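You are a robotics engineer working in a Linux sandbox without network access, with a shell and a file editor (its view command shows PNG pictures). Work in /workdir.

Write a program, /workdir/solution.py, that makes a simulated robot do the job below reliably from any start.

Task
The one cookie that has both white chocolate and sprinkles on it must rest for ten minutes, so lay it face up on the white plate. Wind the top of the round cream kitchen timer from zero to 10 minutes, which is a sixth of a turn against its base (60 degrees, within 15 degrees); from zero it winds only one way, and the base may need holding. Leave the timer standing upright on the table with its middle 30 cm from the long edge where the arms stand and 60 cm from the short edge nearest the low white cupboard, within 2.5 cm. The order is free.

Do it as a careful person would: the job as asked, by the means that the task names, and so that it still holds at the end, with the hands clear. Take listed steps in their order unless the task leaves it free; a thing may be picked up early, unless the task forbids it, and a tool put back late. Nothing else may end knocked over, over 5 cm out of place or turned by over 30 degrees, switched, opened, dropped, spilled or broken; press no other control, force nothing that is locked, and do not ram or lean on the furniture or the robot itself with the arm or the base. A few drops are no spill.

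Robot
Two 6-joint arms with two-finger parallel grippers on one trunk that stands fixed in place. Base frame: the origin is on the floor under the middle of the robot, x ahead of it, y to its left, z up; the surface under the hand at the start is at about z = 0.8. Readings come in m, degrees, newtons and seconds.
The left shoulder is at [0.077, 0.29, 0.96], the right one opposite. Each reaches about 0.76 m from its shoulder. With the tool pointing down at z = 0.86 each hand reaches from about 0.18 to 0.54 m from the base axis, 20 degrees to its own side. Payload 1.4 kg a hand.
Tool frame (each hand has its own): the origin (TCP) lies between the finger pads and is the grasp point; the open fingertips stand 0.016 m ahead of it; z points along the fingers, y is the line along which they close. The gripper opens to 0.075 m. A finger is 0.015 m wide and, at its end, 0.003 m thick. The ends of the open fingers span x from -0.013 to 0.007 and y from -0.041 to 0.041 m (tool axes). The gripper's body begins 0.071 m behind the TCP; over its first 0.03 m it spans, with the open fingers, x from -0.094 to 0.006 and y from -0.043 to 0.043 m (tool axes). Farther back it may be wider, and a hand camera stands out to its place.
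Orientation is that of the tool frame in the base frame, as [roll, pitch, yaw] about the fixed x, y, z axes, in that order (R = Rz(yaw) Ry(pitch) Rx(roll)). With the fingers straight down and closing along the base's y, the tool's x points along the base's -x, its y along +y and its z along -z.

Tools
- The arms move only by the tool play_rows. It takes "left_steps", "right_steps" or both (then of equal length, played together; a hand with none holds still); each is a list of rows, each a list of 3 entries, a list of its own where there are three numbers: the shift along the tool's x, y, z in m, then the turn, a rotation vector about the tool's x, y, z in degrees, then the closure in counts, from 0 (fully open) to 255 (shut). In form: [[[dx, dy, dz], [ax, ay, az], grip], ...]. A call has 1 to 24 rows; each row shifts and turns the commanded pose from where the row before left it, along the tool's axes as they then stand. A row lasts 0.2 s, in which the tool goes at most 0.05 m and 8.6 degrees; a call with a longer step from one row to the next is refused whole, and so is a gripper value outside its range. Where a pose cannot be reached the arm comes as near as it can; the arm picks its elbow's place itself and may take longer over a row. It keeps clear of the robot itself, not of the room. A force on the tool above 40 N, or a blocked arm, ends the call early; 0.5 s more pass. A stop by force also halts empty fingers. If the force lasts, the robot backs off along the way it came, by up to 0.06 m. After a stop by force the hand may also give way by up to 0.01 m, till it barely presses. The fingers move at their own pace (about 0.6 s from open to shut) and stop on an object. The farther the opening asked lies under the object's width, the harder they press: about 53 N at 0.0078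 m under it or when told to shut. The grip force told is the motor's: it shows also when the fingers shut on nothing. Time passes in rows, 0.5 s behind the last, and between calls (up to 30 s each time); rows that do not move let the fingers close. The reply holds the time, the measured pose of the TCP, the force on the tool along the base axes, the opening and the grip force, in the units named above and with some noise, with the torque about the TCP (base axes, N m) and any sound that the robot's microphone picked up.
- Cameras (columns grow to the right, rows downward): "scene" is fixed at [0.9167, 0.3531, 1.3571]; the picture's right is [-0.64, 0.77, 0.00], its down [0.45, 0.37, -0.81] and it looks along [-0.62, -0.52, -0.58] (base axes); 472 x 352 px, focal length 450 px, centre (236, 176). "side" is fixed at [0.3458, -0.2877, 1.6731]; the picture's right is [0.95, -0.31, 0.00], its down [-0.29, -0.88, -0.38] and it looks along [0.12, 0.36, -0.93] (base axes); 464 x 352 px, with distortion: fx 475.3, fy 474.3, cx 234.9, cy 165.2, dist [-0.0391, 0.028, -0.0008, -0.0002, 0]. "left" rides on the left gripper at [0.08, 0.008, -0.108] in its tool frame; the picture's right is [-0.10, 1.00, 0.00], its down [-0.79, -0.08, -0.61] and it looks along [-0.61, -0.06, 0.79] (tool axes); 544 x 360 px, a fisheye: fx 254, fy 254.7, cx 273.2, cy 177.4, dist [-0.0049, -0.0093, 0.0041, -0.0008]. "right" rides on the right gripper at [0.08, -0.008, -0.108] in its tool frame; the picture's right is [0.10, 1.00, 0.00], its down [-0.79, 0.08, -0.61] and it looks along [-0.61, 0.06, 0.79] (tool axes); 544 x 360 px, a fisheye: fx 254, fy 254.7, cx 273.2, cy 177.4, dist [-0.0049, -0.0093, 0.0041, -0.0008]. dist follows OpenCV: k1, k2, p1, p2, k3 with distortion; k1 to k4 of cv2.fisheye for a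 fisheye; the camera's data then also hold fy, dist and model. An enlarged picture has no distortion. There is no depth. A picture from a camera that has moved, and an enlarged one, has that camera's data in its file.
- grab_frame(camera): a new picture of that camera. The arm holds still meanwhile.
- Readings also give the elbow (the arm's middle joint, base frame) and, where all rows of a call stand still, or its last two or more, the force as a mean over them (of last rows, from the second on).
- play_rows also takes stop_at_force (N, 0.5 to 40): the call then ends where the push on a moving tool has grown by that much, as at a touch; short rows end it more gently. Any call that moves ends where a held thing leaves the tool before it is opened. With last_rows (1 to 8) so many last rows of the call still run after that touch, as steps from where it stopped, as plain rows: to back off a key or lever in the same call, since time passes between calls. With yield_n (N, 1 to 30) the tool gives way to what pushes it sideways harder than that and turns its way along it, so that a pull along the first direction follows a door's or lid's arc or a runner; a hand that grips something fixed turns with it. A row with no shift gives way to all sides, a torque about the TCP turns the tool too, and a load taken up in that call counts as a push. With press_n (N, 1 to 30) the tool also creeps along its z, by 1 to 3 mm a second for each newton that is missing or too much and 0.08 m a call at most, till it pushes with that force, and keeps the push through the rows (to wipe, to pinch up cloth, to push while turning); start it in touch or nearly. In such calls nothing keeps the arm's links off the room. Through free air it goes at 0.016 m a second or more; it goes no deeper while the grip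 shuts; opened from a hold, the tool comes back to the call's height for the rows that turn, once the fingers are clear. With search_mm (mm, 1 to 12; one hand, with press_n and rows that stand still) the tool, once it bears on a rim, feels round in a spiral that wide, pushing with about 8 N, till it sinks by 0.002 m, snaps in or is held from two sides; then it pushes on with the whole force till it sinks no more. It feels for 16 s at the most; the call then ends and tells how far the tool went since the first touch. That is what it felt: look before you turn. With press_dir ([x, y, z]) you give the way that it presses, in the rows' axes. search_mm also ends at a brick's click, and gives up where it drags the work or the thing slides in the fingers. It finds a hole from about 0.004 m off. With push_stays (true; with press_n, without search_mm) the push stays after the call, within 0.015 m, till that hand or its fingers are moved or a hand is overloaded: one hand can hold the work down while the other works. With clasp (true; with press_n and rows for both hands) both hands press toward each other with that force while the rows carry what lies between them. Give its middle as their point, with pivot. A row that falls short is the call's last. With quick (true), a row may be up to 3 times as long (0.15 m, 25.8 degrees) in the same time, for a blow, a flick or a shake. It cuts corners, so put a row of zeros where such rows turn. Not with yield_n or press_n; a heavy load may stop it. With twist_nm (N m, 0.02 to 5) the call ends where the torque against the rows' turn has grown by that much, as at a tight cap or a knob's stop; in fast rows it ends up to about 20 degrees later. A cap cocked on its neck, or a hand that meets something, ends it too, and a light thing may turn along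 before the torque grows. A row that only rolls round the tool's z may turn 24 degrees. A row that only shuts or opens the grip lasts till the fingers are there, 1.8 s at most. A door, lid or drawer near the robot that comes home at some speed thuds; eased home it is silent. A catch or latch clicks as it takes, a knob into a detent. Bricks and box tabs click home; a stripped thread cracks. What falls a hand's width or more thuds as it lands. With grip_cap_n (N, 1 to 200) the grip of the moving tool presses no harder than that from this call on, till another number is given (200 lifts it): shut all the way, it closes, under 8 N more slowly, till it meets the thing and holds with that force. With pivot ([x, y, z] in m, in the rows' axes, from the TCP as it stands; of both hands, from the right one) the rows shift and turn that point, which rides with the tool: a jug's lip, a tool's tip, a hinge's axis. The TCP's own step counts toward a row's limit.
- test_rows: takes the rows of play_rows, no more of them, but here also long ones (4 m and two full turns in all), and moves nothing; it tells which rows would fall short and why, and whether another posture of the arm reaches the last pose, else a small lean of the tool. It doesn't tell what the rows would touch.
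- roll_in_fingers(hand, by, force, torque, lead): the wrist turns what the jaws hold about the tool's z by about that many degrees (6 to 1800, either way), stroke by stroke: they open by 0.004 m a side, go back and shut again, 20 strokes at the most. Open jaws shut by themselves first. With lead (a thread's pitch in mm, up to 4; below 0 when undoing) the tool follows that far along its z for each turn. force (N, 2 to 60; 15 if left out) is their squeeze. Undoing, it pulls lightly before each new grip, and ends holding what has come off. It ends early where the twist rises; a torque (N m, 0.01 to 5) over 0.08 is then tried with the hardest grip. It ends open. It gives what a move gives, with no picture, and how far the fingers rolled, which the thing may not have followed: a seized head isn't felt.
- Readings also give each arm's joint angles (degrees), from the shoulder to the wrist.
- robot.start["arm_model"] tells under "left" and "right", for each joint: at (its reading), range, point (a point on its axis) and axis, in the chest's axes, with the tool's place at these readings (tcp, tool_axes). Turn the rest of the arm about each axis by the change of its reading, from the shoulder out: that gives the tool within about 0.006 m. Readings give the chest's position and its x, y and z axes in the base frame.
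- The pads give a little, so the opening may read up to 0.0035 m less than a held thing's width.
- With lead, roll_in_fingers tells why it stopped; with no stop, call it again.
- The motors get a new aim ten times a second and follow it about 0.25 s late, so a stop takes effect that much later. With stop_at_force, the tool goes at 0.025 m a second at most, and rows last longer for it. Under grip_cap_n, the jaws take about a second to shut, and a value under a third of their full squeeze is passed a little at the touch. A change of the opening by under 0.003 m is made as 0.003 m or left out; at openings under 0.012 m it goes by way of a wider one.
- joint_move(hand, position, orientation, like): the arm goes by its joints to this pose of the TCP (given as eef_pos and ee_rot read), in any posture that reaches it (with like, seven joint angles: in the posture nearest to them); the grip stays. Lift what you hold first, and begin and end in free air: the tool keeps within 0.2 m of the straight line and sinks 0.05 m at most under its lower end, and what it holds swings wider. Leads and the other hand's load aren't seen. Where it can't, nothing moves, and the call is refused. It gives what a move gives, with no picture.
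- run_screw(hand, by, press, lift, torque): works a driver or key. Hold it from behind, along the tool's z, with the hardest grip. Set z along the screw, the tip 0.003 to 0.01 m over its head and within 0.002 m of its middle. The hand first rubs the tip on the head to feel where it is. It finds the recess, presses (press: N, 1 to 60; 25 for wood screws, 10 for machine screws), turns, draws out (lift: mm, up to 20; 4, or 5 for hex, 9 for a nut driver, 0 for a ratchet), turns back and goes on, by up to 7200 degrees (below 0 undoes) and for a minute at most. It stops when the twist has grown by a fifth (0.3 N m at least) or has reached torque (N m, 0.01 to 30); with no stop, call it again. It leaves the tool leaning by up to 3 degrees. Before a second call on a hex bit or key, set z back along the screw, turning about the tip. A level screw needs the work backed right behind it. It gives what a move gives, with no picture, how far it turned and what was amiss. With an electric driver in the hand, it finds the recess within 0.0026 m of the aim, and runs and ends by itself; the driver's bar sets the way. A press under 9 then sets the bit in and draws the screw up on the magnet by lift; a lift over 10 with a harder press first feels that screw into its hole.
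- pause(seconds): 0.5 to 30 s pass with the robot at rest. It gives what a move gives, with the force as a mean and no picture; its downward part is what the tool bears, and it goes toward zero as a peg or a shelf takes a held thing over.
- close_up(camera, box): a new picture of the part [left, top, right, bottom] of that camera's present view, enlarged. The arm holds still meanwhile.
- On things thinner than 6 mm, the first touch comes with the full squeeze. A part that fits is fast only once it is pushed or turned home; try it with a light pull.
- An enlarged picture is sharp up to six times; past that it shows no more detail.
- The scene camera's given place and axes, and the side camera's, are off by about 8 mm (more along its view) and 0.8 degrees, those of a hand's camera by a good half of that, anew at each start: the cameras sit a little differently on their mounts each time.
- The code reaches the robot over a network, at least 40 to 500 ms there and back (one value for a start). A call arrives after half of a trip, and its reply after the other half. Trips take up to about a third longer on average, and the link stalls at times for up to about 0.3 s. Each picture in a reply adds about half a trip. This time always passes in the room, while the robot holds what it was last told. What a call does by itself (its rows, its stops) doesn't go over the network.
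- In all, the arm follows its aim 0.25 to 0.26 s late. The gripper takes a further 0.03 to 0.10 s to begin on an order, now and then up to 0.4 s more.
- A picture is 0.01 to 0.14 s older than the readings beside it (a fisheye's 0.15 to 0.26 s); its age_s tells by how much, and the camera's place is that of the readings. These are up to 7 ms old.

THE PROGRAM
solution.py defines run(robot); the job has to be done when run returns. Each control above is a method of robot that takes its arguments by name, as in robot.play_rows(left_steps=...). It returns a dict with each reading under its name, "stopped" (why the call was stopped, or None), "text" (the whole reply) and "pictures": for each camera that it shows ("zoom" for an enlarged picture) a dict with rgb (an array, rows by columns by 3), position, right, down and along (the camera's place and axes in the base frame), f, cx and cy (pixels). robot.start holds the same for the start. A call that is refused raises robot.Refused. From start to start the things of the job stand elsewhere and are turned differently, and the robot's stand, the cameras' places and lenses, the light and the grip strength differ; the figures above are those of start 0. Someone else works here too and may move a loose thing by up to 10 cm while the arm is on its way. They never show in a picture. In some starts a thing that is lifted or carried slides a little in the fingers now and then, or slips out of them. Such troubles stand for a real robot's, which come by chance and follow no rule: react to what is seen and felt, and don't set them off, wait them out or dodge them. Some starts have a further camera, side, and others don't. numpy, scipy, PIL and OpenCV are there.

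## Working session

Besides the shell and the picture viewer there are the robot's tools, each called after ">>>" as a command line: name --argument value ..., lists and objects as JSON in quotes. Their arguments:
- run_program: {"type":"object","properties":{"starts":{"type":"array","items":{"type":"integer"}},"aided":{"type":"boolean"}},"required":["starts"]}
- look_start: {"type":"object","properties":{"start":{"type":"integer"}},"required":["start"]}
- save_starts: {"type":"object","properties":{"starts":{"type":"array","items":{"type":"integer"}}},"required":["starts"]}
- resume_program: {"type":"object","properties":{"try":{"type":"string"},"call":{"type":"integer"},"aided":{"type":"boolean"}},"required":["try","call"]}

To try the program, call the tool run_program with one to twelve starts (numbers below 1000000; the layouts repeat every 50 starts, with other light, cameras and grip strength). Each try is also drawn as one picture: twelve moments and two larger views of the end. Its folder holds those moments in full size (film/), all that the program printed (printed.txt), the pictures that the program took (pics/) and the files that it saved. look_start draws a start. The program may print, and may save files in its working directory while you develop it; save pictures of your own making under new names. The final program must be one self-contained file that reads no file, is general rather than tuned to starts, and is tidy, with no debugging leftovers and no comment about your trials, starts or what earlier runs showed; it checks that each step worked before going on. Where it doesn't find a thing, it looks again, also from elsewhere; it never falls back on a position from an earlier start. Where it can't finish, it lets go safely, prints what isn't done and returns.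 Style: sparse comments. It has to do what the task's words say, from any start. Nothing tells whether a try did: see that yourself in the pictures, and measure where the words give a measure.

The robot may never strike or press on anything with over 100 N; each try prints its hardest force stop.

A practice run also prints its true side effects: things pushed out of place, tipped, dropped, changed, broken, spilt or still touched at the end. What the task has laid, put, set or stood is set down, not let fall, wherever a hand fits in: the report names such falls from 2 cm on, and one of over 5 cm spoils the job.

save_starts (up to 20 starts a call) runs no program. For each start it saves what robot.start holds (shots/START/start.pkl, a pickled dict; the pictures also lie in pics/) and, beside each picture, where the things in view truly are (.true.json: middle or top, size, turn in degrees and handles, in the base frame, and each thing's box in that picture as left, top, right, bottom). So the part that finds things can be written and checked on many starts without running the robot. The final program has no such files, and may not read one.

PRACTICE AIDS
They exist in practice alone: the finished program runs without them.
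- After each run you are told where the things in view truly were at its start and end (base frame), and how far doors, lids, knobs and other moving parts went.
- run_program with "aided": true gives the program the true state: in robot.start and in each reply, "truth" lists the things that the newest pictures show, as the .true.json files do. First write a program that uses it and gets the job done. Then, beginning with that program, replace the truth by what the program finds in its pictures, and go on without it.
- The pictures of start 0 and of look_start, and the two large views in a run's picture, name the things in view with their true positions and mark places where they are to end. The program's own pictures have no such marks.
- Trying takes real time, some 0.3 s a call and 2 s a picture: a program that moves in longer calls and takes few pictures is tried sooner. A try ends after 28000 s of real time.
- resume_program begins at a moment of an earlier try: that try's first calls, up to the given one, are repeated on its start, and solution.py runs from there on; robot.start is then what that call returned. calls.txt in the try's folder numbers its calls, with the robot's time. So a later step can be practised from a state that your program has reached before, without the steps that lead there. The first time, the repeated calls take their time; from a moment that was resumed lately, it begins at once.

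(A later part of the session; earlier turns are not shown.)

```bash
cd /workdir && sh dev/mk.sh && wc -l src/*.py solution.py && cat dev/mk.sh && cat src/a_base.py src/b_reg.py
```

```text
   112 src/a_base.py
   113 src/b_reg.py
   211 src/c_find.py
   232 src/d_arm.py
   524 src/e_job.py
  1245 solution.py
  2437 total
cd /workdir; cat src/a_base.py src/b_reg.py src/c_find.py src/d_arm.py src/e_job.py > solution.py
[ "$1" = final ] || cat dev/trace.py >> solution.py
for f in "$@"; do [ -f "dev/$f.py" ] && cat "dev/$f.py" >> solution.py; done
python -c "import ast;ast.parse(open('/workdir/solution.py').read())"
"""Lays the sprinkled cookie on the plate, stands the timer at its place and winds it to ten minutes."""
import collections
import contextlib
import copy
import itertools
import math

import cv2
import numpy as np
from scipy.optimize import least_squares, minimize
from scipy.spatial.transform import Rotation

UP = np.array([0.0, 0.0, 1.0])
TABLE_Z = 0.8
STAND_REACH = 0.176
CELL = 0.0015


def unit(v):
    return v / np.linalg.norm(v, axis=-1, keepdims=True)


def turn(rotvec):
    return Rotation.from_rotvec(rotvec).as_matrix()


def rotvec(R):
    return Rotation.from_matrix(R).as_rotvec()


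def wrap(degrees):
    return (degrees + 180) % 360 - 180


def toward(degrees):
    a = np.radians(degrees)
    return np.stack([np.cos(a), np.sin(a), np.zeros_like(a)], -1)


def azimuth(v):
    return np.degrees(np.arctan2(v[..., 1], v[..., 0]))


def apart(a, b):
    return np.linalg.norm((a - b)[..., :2], axis=-1)


def blur(image, sigma):
    return cv2.GaussianBlur(image, (0, 0), sigma)


def grid(x0, x1, y0, y1, step, z):
    x, y = np.meshgrid(np.arange(x0, x1, step), np.arange(y0, y1, step), indexing='ij')
    return np.stack([x, y, np.full_like(x, z)], -1)


def tool_axes(heading, tilt):
    """Fingers closing level, leaning from straight down toward the heading (degrees)."""
    return Rotation.from_euler('yz', [-tilt, heading], degrees=True).as_matrix() @ np.diag([-1.0, 1.0, -1.0])


class View:
    """A picture with its camera. `clear` is 1 where the robot does not hide the room."""

    def __init__(self, pic, camera):
        self.camera, self.rgb = camera, pic['rgb']
        self.clear = np.ones(self.rgb.shape[:2], np.float32)
        self.pos = np.array(pic['position'], float)
        self.pivot = self.pos
        u, _, vt = np.linalg.svd(np.array([pic['right'], pic['down'], pic['along']], float).T)
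        self.R = self.given_R = u @ vt
        self.f = np.array([pic['f'], pic.get('fy', pic['f'])], float)
        self.centre = np.array([pic['cx'], pic['cy']]) - 0.5
        self.model = pic.get('model')
        self.dist = np.array(pic.get('dist', []), float)

    def moved(self, error):
        """The view turned by error[:3] about its pivot and shifted by error[3:]."""
        view, Q = copy.copy(self), turn(error[:3])
        view.R, view.pivot = Q @ self.R, self.pivot + error[3:]
        view.pos = view.pivot + Q @ (self.pos - self.pivot)
        return view

    def project(self, points):
        q = (points - self.pos) @ self.R
        r = np.maximum(np.hypot(q[..., 0], q[..., 1]), 1e-9)
        angle = np.arctan2(r, q[..., 2])
        if self.model == 'fisheye':
            ok, out = angle < 1.1, angle * np.polyval(np.r_[self.dist[::-1], 1], angle ** 2)
        else:
            ok, out = angle < 0.9, np.tan(np.minimum(angle, 0.9))
            if self.model:
                out = out * np.polyval(np.r_[self.dist[[4, 1, 0]], 1], out ** 2)
        return np.where(ok[..., None], q[..., :2] * (out / r)[..., None] * self.f + self.centre, -1e4)

    def sample(self, points, image):
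        """The image's values at these points of the room, and how far each is in clear view."""
        px = self.project(points).astype(np.float32)
        flat = px.reshape(-1, px.shape[-2], 2)
        values = cv2.remap(image, flat, None, cv2.INTER_LINEAR, borderMode=cv2.BORDER_REPLICATE)
        seen = cv2.remap(self.clear, flat, None, cv2.INTER_LINEAR) > 0.99
        return values.reshape(px.shape[:-1] + image.shape[2:]), seen.reshape(px.shape[:-1])

    def land(self, rays):
        """Where rays, given in the camera's axes, meet the table."""
        d = rays @ self.R.T
        return self.pos + d * ((TABLE_Z - self.pos[2]) / np.minimum(d[:, 2], -1e-3))[:, None]

    def blurriness(self, points):
        """The length of a pixel on a level surface at these points."""
        ray = points - self.pos
        return (ray ** 2).sum(-1) / (abs(ray[..., 2]) * self.f[0] + 1e-6)


# The arms and cameras are read some degrees wrong, so pictures are tied together by the table's grain.

SHEET = grid(0.10, 0.92, -0.60, 0.60, CELL, TABLE_Z)


def grain(view):
    """The table top's fine pattern as seen from straight above, and a weight for each cell."""
    shade, seen = view.sample(SHEET, np.log(view.rgb[..., 1:].astype(np.float32).mean(-1) + 8))
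    coarse = view.blurriness(SHEET)
    mask = (seen & (coarse < 0.006)).astype(np.float32)

    def smooth(image, sigma):
        return blur(image * mask, sigma) / (blur(mask, sigma) + 1e-4)

    fine = smooth(shade, 0.9) - smooth(shade, 4)
    fine /= np.sqrt(smooth(fine ** 2, 5)) + 0.003
    return fine * mask, mask / (1 + (coarse / CELL) ** 2).astype(np.float32)


def match_patches(a, b, reach, stride=20):
    """Places that look alike in two grains: the points in a, those in b, and how firmly each pair holds."""
    half = np.array([14, 24])
    shared = np.ones(SHEET.shape[:2], bool)
    for _, weight in (a, b):
        shared &= cv2.blur((weight > 0).astype(np.float32), (49, 29)) > 0.8
    found = []
    for i, j in itertools.product(*(range(h + reach, n - h - reach, stride) for h, n in zip(half, shared.shape))):
        if not shared[i, j]:
            continue
        (i0, j0), (i1, j1) = (i, j) - half, (i, j) + half + 1
        score = cv2.matchTemplate(b[0][i0 - reach:i1 + reach, j0 - reach:j1 + reach], a[0][i0:i1, j0:j1],
                                  cv2.TM_CCOEFF_NORMED)
        u, v = np.unravel_index(score.argmax(), score.shape)
        if score[u, v] < 0.45 or min(u, v) == 0 or max(u, v) == 2 * reach:
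            continue
        w = score[u - 1:u + 2, v - 1:v + 2].astype(float)
        cross = (w[0, 2] + w[2, 0] - w[2, 2] - w[0, 0]) / 4
        curve = np.array([[2 * w[1, 1] - w[0, 1] - w[2, 1], cross], [cross, 2 * w[1, 1] - w[1, 0] - w[1, 2]]])
        if np.linalg.det(curve) > 1e-6:
            step = np.clip(np.linalg.solve(curve, [w[2, 1] - w[0, 1], w[1, 2] - w[1, 0]]) / 2, -1, 1)
            shift = np.r_[step + (u - reach, v - reach), 0] * CELL
            firmness = np.linalg.cholesky(curve / (1.05 - w[1, 1])).T * 3 / CELL
            found.append((SHEET[i, j], SHEET[i, j] + shift, firmness))
    return [np.array(column) for column in zip(*found)]


def rays_to(view, points):
    return (points - view.pos) @ view.R


def misfit(a, b, firmness):
    return np.einsum('nij,nj->ni', firmness, (a - b)[:, :2])


def tolerant(errors, scale):
    """Residuals whose squares sum to a Cauchy loss, so that false matches count for little."""
    size = (errors ** 2).sum(1) / scale ** 2 + 1e-12
    return (errors * np.sqrt(np.log1p(size) / size)[:, None]).ravel()


def register(view, pattern, error, reaches, spread):
    """The error of a view's pose that lays its grain on the pattern, and how many patches then agree."""
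    agree = 0
    for reach in reaches:
        now = view.moved(error)
        found = match_patches(grain(now), pattern, reach)
        if not found:
            break
        rays = rays_to(now, found[0])

        def errors(e):
            return misfit(view.moved(e).land(rays), *found[1:])

        for scale in (reach, reach / 3, 1):
            error = least_squares(lambda e: np.r_[tolerant(errors(e), scale), e / spread], error,
                                  x_scale=spread, ftol=1e-4).x
        agree = int((np.linalg.norm(errors(error), axis=1) < 2).sum())
    return error, agree


def spread_of(degrees, metres):
    return np.repeat([math.radians(degrees), metres], 3)


def adjust(views, errors, prior):
    """Refines the errors of all views at once, by the patches that any two of them share."""
    for reach in (12, 5):
        now = [v.moved(e) for v, e in zip(views, errors)]
        grains = [grain(v) for v in now]
        ties = []
        for i, j in itertools.combinations(range(len(views)), 2):
            found = match_patches(grains[i], grains[j], reach, 26)
            if found:
                ties.append((i, rays_to(now[i], found[0]), j, rays_to(now[j], found[1]), found[2]))
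        height = sum(v.pos[2] - TABLE_Z for v in now)

        def residuals(x, scale):
            x = x.reshape(-1, 6)
            posed = [v.moved(e) for v, e in zip(views, x)]
            gaps = np.concatenate([misfit(posed[i].land(a), posed[j].land(b), w) for i, a, j, b, w in ties])
            return np.r_[tolerant(gaps * height / sum(v.pos[2] - TABLE_Z for v in posed), scale), prior(x)]

        for scale in (reach / 3, 1) if ties else ():
            errors = least_squares(residuals, np.ravel(errors), args=(scale,), x_scale=0.01, ftol=1e-4).x.reshape(-1, 6)
    return errors


def mosaic(views):
    grains = [grain(v) for v in views]
    weight = sum(w for _, w in grains)
    return sum(g * w for g, w in grains) / (weight + 1e-6), weight
```

```bash
cd /workdir && cat src/c_find.py src/d_arm.py
```

```text
def logs(view):
    return np.log(view.rgb.astype(np.float32) + 12)


def paleness(view):
    """High on white and cream things, low on the wood, and much the same in light and shade."""
    return logs(view) @ np.float32([-1, 0, 1])


def pinkness(view):
    return logs(view) @ np.float32([1, -2, 1])


def edge_steps(views, outward, span, depths):
    """For lines across the way outward (degrees), at these depths: how colour and brightness change all along each."""
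    line = np.arange(*span, 0.004)[:, None] * toward(outward + 90) + TABLE_Z * UP
    points = line + depths[:, None, None] * toward(outward)
    steps = []
    for view in views:
        colour, seen = view.sample(points, np.dstack([pinkness(view), logs(view)[..., 1]]))
        seen &= view.blurriness(points) < 0.005
        hue, shade = np.moveaxis(colour[4:] - colour[:-4], -1, 0)
        steps.append(np.ma.array([hue + 0.08 * abs(shade), shade], mask=[~(seen[4:] & seen[:-4])] * 2))
    steps = np.ma.concatenate(steps, 2)
    return np.pad(np.where(steps.count(2) > 60, np.ma.median(steps, 2).filled(0), 0), ((0, 0), (2, 2)))


def plain_peak(steps):
    best = steps.argmax()
    return best if steps[best] > 0.025 and steps[best] > 1.5 * steps[abs(np.arange(len(steps)) - best) > 8].max() else None


def table_corner(views):
    """Where the long edge at the arms meets the short edge to their right, and the table's turn."""
    back, right = np.arange(-0.42, -0.11, CELL), np.arange(0.25, 0.62, CELL)
    slant, (long, shade), (short, _) = max(
        ((slant, edge_steps(views, 180 + slant, (-0.35, 0.35), back), edge_steps(views, 270 + slant, (0.32, 0.75), right))
         for slant in np.arange(-3, 3.1, 0.5)), key=lambda trial: trial[1][0].max() + trial[2][0].max())
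    stand = (shade * (back > -STAND_REACH)).argmin()  # the robot's dark stand makes a stronger edge than the table
    long, short = plain_peak(long[:stand - 5]) or stand, plain_peak(short)
    if short is None:
        return None
    return TABLE_Z * UP + back[long] * toward(180 + slant) + right[short] * toward(270 + slant), slant


def radii(reach, step):
    k = np.arange(-round(reach / step), round(reach / step) + 1) * step
    return np.meshgrid(k, k, indexing='ij')


def mean_under(values, seen, shape):
    """The mean of the seen values under this shape about each cell; nan where too little is seen."""
    shape = shape.astype(np.float32) / shape.sum()
    share = cv2.filter2D(seen.astype(np.float32), -1, shape, borderType=cv2.BORDER_CONSTANT)
    total = cv2.filter2D(values * seen, -1, shape, borderType=cv2.BORDER_CONSTANT)
    return np.where(share > 0.5, total / np.maximum(share, 0.5), np.nan)


def peaks(score, points, least, gap):
    score, found = np.nan_to_num(score, nan=-9.0), []
    while score.max() > least and len(found) < 10:
        point = points.reshape(-1, 3)[score.argmax()]
        found.append(np.r_[point[:2], TABLE_Z])
        score[apart(points, point) < gap] = -9
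    return found


def pale_discs(view, area, radius, height, least):
    """Places where a disc of this size, at this height, is paler than all that lies round it."""
    step = radius / 14
    points = grid(*area, step, TABLE_Z + height)
    pale, seen = view.sample(points, paleness(view))
    x, y = radii(radius * 1.4, step)
    r, angle = np.hypot(x, y) / radius, np.degrees(np.arctan2(y, x))
    steps = []
    for way in range(0, 360, 45):
        sector = abs(wrap(angle - way)) < 30
        steps.append(mean_under(pale, seen, sector & (r > 0.6) & (r < 0.98))
                     - mean_under(pale, seen, sector & (r > 1.02) & (r < 1.4)))
    steps = np.sort(np.nan_to_num(steps), 0)
    return peaks(steps[1:6].mean(0), points, least, radius)


def scale_print():
    """The dial's scale, unrolled: rows of 0.5 mm from the top down, a column to each degree."""
    fine = np.zeros((200, 1440), np.float32)

    def row(height):
        return round((SCALE_TOP - height) * 1e4)

    fine[row(0.035):row(0.0338)] = 0.7
    for minute in range(60):
        fine[row(0.039 if minute % 5 else 0.0428):row(0.035), 24 * minute + 58 - 1440:][:, :4] = 0.7
    for minute in (0, 10, 20, 40, 50):
        text = cv2.putText(np.zeros((80, 140), np.uint8), str(minute), (10, 65), cv2.FONT_HERSHEY_SIMPLEX, 2, 255, 9)
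        x, y, w, h = cv2.boundingRect(text)
        half = 15 * len(str(minute))
        glyphs = cv2.resize(text[y:y + h, x:x + w], (2 * half, 52), interpolation=cv2.INTER_AREA)
        fine[row(0.0489):row(0.0437), 24 * minute + 60 - half:][:, :2 * half] = glyphs / 255
    fine = np.roll(fine, -58, 1)
    return blur(np.tile(cv2.resize(fine, (360, 40), interpolation=cv2.INTER_AREA), 2), 0.6)[:, :480]


TIMER_RADIUS = 0.031
SCALE_TOP = 0.051
SCALE = scale_print()


def ink(view, point):
    """How much darker than its surroundings each pixel is, at the size of print on a thing at this point."""
    per_mm = view.f[0] * 0.001 / np.linalg.norm(point - view.pos)
    grey = blur(view.rgb.astype(np.float32).mean(-1), 0.25 * per_mm)
    size = 2 * round(1.5 * per_mm) + 1
    paper = cv2.morphologyEx(grey, cv2.MORPH_CLOSE, cv2.getStructuringElement(cv2.MORPH_ELLIPSE, (size, size)))
    return np.sqrt(np.clip(1 - grey / (paper + 1), 0.01, 0.5))


def unroll(view, image, foot, angles, heights):
    return view.sample(foot + TIMER_RADIUS * toward(angles) + UP * heights[:, None, None], image)[0]


def slide(scale, strip):
    return cv2.matchTemplate(scale, strip, cv2.TM_CCOEFF_NORMED)[0] * (strip.std() > 0.01)


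def upright(strip):
    """The ticks and numerals alone, as any dark rim looks like the line under them."""
    return strip - strip.mean(1, keepdims=True)


def fit_timer(view, guess, height_doubt):
    """Lays the printed scale on the picture. Gives the likeness and the middle of the timer's foot."""
    marks = ink(view, guess)
    angles = azimuth(view.pos - guess) + np.arange(-52, 53)

    def strip(foot, play=0):
        return unroll(view, marks, foot, angles, SCALE_TOP - 0.0005 * (np.arange(-play, 40 + play) + 0.5))

    def cost(foot):
        return 0.01 * ((foot[2] - TABLE_Z) / height_doubt) ** 2 - slide(SCALE, strip(foot)).max()

    def polish(foot):
        ray = unit(foot + UP * 0.04 - view.pos)
        foot = min((foot + ray * k for k in np.arange(-0.07, 0.07, 0.003)), key=cost)
        simplex = foot + np.array([0 * UP, ray * 0.003, across * 0.002, UP * 0.0005])
        foot = minimize(cost, foot, method='Nelder-Mead', options=dict(initial_simplex=simplex, xatol=2e-4, fatol=1e-3)).x
        return np.minimum(slide(SCALE, strip(foot)), slide(upright(SCALE), upright(strip(foot)))).max(), foot

    across, play, trials = unit(np.cross(guess - view.pos, UP)), 56, []
    for side in np.arange(-0.014, 0.0141, 0.002):
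        tall = strip(guess + across * side, play)
        scores = np.array([slide(SCALE, tall[k:k + 40]).max() for k in range(2 * play + 1)])
        for _ in range(2):
            k = scores.argmax()
            trials.append((scores[k], guess + across * side + UP * 0.0005 * (play - k)))
            scores[max(k - 12, 0):k + 12] = 0
    trials.sort(key=lambda trial: -trial[0])
    return max((polish(foot) for _, foot in trials[:4]), key=lambda fit: fit[0])


def zero_likeness(view, foot):
    """For each whole degree of bearing, how well the numerals fit with their zero there."""
    first = round(azimuth(view.pos - foot)) - 60
    strip = unroll(view, ink(view, foot), foot, first + np.arange(121), SCALE_TOP - 0.0005 * (np.arange(30) + 0.5))
    return slide(SCALE[:30], strip)[(first - np.arange(360)) % 360]


def find_mark(view, foot):
    """The bearing of the red mark on the timer's base, if this picture shows it."""
    angles = azimuth(view.pos - foot) + np.arange(-70, 71)
    red = unroll(view, logs(view) @ np.float32([1, -1, 0]), foot, angles, np.arange(0.026, 0.0315, 0.0005))
    red = np.median(red, 0)
    stripe = red[6:-6] - np.maximum(red[:-12], red[12:])
    if stripe.max() > 0.2:
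        near = slice(max(stripe.argmax() - 4, 0), stripe.argmax() + 5)
        return wrap(np.average(angles[6:-6][near], weights=stripe[near].clip(0)))
    return None


def cookie_scores(view, area, step, floor):
    """For each place: how plainly it shows a round rim, a chocolate half, and sprinkles on that half."""
    points = grid(*area, step, floor + 0.002)
    colour, seen = view.sample(points, logs(view))
    colour = blur(colour, 0.0007 / step)
    slope = np.sqrt(sum((np.gradient(colour, step * 1000, axis=k) ** 2).sum(-1) for k in (0, 1)))
    edge = np.tanh(slope / 0.08)
    x, y = radii(0.05, step)
    ray = points.mean((0, 1)) - view.pos
    forward = unit(ray[:2])
    stretch = 1 + min(0.12 * np.linalg.norm(ray[:2]) / abs(ray[2]), 0.35)
    r = np.hypot((x * forward[0] + y * forward[1]) / stretch, x * forward[1] - y * forward[0])
    rim = mean_under(edge, seen, abs(r - 0.0245) < 0.003) - mean_under(edge, seen, abs(r - 0.032) < 0.003)
    pale, seen = view.sample(points + UP * 0.0055, paleness(view))
    pink, _ = view.sample(points + UP * 0.0065, pinkness(view))
    specks = np.sqrt(cv2.cornerMinEigenVal(view.sample(points + UP * 0.0065, logs(view)[..., 1])[0], 3).clip(0))
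    topping, out = np.full(rim.shape, -9.0), np.hypot(x, y)

    def excess(values, here, there):
        return mean_under(values, seen, here) - mean_under(values, seen, there)

    for way in toward(np.arange(0, 360, 30)):
        ahead = x * way[0] + y * way[1]
        heap = np.hypot(x - 0.014 * way[0], y - 0.014 * way[1]) < 0.007
        bare, dipped = (out < 0.021) & (ahead < -0.002), (out < 0.022) & (ahead > 0.007) & ~heap
        beside = (abs(out - 0.037) < 0.005) & (ahead < 0)
        signs = (excess(pale, dipped, bare), 1.5 * excess(pink, heap, dipped), 6 * excess(specks, heap, bare),
                 2 * excess(pale, beside, bare) + 0.16)
        topping = np.fmax(topping, np.min(signs, 0))
    return points, rim, topping


class Blocked(Exception):
    """A step cannot be done as things stand."""


class Setback(Exception):
    """A step went wrong, and can be tried again after a new look."""


OPEN, STEP_DOWN = 0.075, 0.005
STIFFNESS = np.array([80, 80, 80, 14, 10, 10])  # of the joints, in N m per radian
FINGERTIPS = np.array([[0.005, -0.039, 0.016], [0.005, 0.039, 0.016]])

# The open hand as balls: x, y, z in the tool's frame and the radius, in mm.
HAND = np.array([(x, side * y, z, r) for side in (-1, 1) for x, y, z, r in (
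    (-1, 39, 10, 7), (-6, 42, -4, 10), (-12, 48, -20, 15), (-15, 55, -48, 20), (-45, 52, -48, 22), (-80, 40, -68, 22),
    (-45, 15, -100, 45))] + [(-45, 0, -155, 35), (-110, 0, -180, 45), (40, 0, -110, 22), (85, 0, -126, 16)]) / 1000


def clearance(pos, R, things):
    """The least gap from the open hand to these cylinders (foot, radius, height), or from its camera to the table."""
    balls = pos + HAND[:, :3] @ R.T
    gaps = [np.hypot((apart(balls, foot) - radius).clip(0), (balls[:, 2] - TABLE_Z - height).clip(0)) - HAND[:, 3]
            for foot, radius, height in things]
    return np.min(gaps, initial=balls[-1, 2] - TABLE_Z - HAND[-1, 3])


class Arm:
    """Moves in true poses: the read ones, corrected by joint offsets that are learnt from the hand's pictures."""

    def __init__(self, robot, side):
        self.robot, self.side, self.sign = robot, side, 1 if side == 'left' else -1
        model, chest = robot.start['arm_model'][side], np.array(robot.start['chest position'])
        points, axes = chest + model['point'], np.array(model['axis'])
        self.limits = np.array(model['range'])[[1, 3, 4, 5, 6]]
        self.foot, self.shoulder_out = np.r_[points[0, :2], points[1, 2]], apart(points[1], points[0])
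        upper, fore = points[3] - points[1], points[4] - points[3]
        self.upper, self.fore = np.linalg.norm(upper), np.linalg.norm(fore)
        self.crook = model['at'][3] - math.degrees(math.acos(unit(upper) @ unit(fore)))
        wrist = points[6] + axes[6] * ((points[5] - points[6]) @ axes[6])
        self.link = np.linalg.norm(wrist - points[4])
        self.wrist = np.array(model['tool_axes']) @ (wrist - chest - model['tcp'])
        self.grip, self.mount, self.clear = 0, np.zeros(3), None
        self.samples, self.offsets, self.rest = [], np.zeros(6), np.zeros(6)
        self.read(robot.start)

    def read(self, reply):
        self.read_pos = np.array(reply[self.side + '_eef_pos'])
        self.read_R = Rotation.from_euler('xyz', reply[self.side + '_ee_rot'], degrees=True).as_matrix()
        self.opening, self.squeeze = reply[self.side + '_opening'], reply[self.side + '_finger_force']

    def posture(self, pos, R):
        """The room to the nearest limit (degrees, or 2.5 mm of reach), and how each joint would move this pose."""
        wrist = pos + R @ self.wrist
        out = toward(azimuth(wrist - self.foot))
        across, z = np.cross(UP, out), R[:, 2]
        pitch = math.atan2(-z[2], z @ out)
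        shoulder = self.foot + out * self.shoulder_out
        knuckle = wrist - self.link * (math.cos(pitch) * out - math.sin(pitch) * UP)
        span = knuckle - shoulder
        cosine = (span @ span - self.upper ** 2 - self.fore ** 2) / (2 * self.upper * self.fore)
        bend = math.acos(np.clip(cosine, -1, 1))
        lean = math.atan2(span @ out, span[2]) - math.atan2(self.fore * math.sin(bend),
                                                            self.upper + self.fore * math.cos(bend))
        elbow = shoulder + self.upper * (math.sin(lean) * out + math.cos(lean) * UP)
        swivel = -math.sin(pitch) * out - math.cos(pitch) * UP
        roll = math.atan2(R[:, 0] @ np.cross(z, swivel), R[:, 0] @ swivel)
        angles = np.degrees([lean, bend, pitch - lean - bend, math.asin(z @ across), roll])
        angles += [0, self.crook, 90 - self.crook, 90, 0]
        spare = self.upper + self.fore - np.linalg.norm(span)
        room = min(*(angles - self.limits[:, 0]), *(self.limits[:, 1] - angles), spare / 0.0025)
        axes = np.array([UP, across, across, across, swivel, z])
        levers = pos - np.array([self.foot, shoulder, elbow, knuckle, wrist, wrist])
        return room, np.hstack([axes, np.cross(axes, levers)]).T

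    def room(self, pos, R):
        return self.posture(pos - self.rest[3:], R)[0]

    def levers(self):
        return self.posture(self.read_pos, self.read_R)[1]

    def learn(self, levers, error):
        self.samples.append((levers, error))
        self.offsets, rests = fit_offsets(self.samples)
        self.rest = rests[-1]

    def error(self):
        return self.levers() @ self.offsets + self.rest

    def pose(self):
        error = self.error()
        return self.read_pos + error[3:], turn(error[:3]) @ self.read_R

    def play(self, rows, **options):
        for first in range(0, len(rows), 24):
            reply = self.robot.play_rows(**{self.side + '_steps': rows[first:first + 24]}, **options)
            self.read(reply)
            if reply['stopped']:
                raise Setback(f'the {self.side} arm was stopped: {reply["stopped"]}')

    def as_read(self, pos, R):
        """What the readings are when the hand is truly in this pose."""
        error = self.error()
        for _ in range(4):
            error = self.posture(pos - error[3:], turn(-error[:3]) @ R)[1] @ self.offsets + self.rest
        return pos - error[3:], turn(-error[:3]) @ R

    def rows(self, pos, R, new_pos, new_R, step, spin):
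        shift, twist = new_pos - pos, rotvec(R.T @ new_R)
        n = math.ceil(max(3, np.linalg.norm(shift) / step, math.degrees(np.linalg.norm(twist)) / spin))
        return [[(shift / n @ R @ turn(twist * k / n)).tolist(), np.degrees(twist / n).tolist(), self.grip]
                for k in range(n)]

    def move(self, pos, R, step=0.04, spin=7.0):
        """Adds the way from the present pose to the command, so a push or a sag is kept up."""
        self.play(self.rows(self.read_pos, self.read_R, *self.as_read(pos, R), step, spin))

    def bear_down(self, path):
        """Follows poses, each with a downward force, by aiming as far beyond them as the soft joints give way."""
        aims = [(self.read_pos, self.read_R)]
        for pos, R, force in path:
            pos, R = self.as_read(pos, R)
            bends = -force * self.posture(pos, R)[1][5] / STIFFNESS
            for _ in range(8):
                give = self.posture(pos, R)[1] @ bends / 8
                pos, R = pos + give[3:], turn(give[:3]) @ R
            aims.append((pos, R))
        self.play([row for a, b in zip(aims, aims[1:]) for row in self.rows(*a, *b, 0.01, 4)])

    def settle(self, pos, R, within=0.002, **pace):
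        """Moves there and makes up for what friction in the joints has held back."""
        for _ in range(4):
            now, now_R = self.pose()
            if np.linalg.norm(pos - now) < within and np.linalg.norm(rotvec(R @ now_R.T)) < within / 0.08:
                break
            self.move(pos, R, **pace)

    def shift(self, by, step=0.01):
        pos, R = self.pose()
        self.move(pos + by, R, step)

    def glide(self, pos, R):
        """Moves in short legs, each of which makes up for the sag of the last."""
        start, start_R = self.pose()
        twist = rotvec(R @ start_R.T)
        legs = math.ceil(max(apart(pos, start) / 0.06, np.linalg.norm(twist) / 0.6, 1))
        for part in np.arange(1, legs + 1) / legs:
            self.move(start + (pos - start) * part, turn(twist * part) @ start_R, 0.015, 6)

    def touch_down(self, pos, R):
        """Lowers the hand to about this pose, till it is borne, and eases the push again."""
        held, sliding = 0.0, False
        for _ in range(24):
            before, before_R = self.pose()
            if before[2] < pos[2] - 0.012:
                return
            if held and sliding:
                self.move(before - UP * STEP_DOWN, before_R)
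            else:
                self.move(np.r_[pos[:2], before[2] - STEP_DOWN], R)
            sunk = before[2] - self.pose()[0][2]
            held = held + STEP_DOWN - sunk if sunk < 0.4 * STEP_DOWN else 0.0
            sliding |= sunk > 0.7 * STEP_DOWN
            expected = sliding and before[2] < pos[2] + 0.004
            if held > (0.006 if expected else 0.018):  # joint friction alone can hold the hand for a while
                return self.shift(UP * held)

    def fingers(self, opening, cap=200):
        self.grip = int(np.clip(255 * (1 - opening / OPEN), 0, 255))
        self.play([[[0, 0, 0], [0, 0, 0], self.grip]] * (1 if opening else 4), grip_cap_n=cap)

    def pinch(self, widest, narrowest):
        """Feels its way in by millimetres till the fingers just hold, as shutting under a cap overshoots."""
        for width in np.arange(widest, narrowest, -0.001):
            self.fingers(width + 0.007)
            self.fingers(width + 0.003)
            self.fingers(self.opening - 0.0023)  # made as 3 mm, so jaws that stop short don't bite again
            if self.squeeze > 2.5:
                break

    def holding(self):
        return self.squeeze > 1.5 and self.opening > 0.04

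    def park(self):
        """Goes up and back, out of the scene camera's way."""
        home = np.array([0.21, 0.38 * self.sign, 0.97])
        pos, R = self.pose()
        if pos[2] < TABLE_Z + 0.09:
            self.move(np.r_[pos[:2] - 0.03 * R[:2, 2], TABLE_Z + 0.11], R, 0.02)
        if np.linalg.norm(pos - home) > 0.04:
            self.move(home, tool_axes(0, 0))

    def picture(self):
        self.read(self.robot.pause(seconds=0.5))
        view = View(self.robot.grab_frame(camera=self.side)['pictures'][self.side], self.side)
        view.pivot, view.tool, view.levers = self.read_pos, self.read_R, self.levers()
        return view

    def mounted(self, view):
        view.pos, view.clear = view.pos + view.tool @ self.mount, self.clear
        return view

    def find_mount(self, views):
        """Finds how the camera sits on the hand from the fingertips, which are dark in all its pictures."""
        view = views[0]
        red = np.max([v.rgb[..., 0] for v in views], 0)
        dark = (red < 0.6 * np.percentile(red[:len(red) // 2], 60)).astype(np.uint8)
        self.clear = cv2.erode(1 - dark, np.ones((7, 7))).astype(np.float32)
        tips = view.pivot + FINGERTIPS @ view.tool.T
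        middle, level = view.project(tips).mean(0).astype(int)
        parts = cv2.connectedComponents(dark[level - 60:level + 100])[1]
        seen = []
        for left in (middle - 120, middle):
            part = parts[:, left:left + 120]
            rows, columns = np.nonzero(part == np.bincount(part[110:].ravel(), minlength=2)[1:].argmax() + 1)
            if len(rows):
                seen.append([left + columns[rows <= rows.min() + 1].mean(), level - 60.5 + rows.min()])
        if len(seen) == 2:
            fit = least_squares(lambda m: np.r_[(view.project(tips - view.tool @ m) - seen).ravel(), m * 50],
                                np.zeros(3), x_scale=0.001)
            if fit.cost < 8:
                self.mount = fit.x


def fit_offsets(samples):
    """The joint offsets that best explain these errors of the tool's pose, and what they leave of each."""
    weight = 1 / spread_of(0.3, 0.002)
    rows = np.vstack([levers * weight[:, None] for levers, _ in samples] + [np.eye(6) / math.radians(3)])
    wanted = np.concatenate([error * weight for _, error in samples] + [np.zeros(6)])
    offsets = np.linalg.lstsq(rows, wanted, rcond=None)[0]
    return offsets, np.array([error - levers @ offsets for levers, error in samples])
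```

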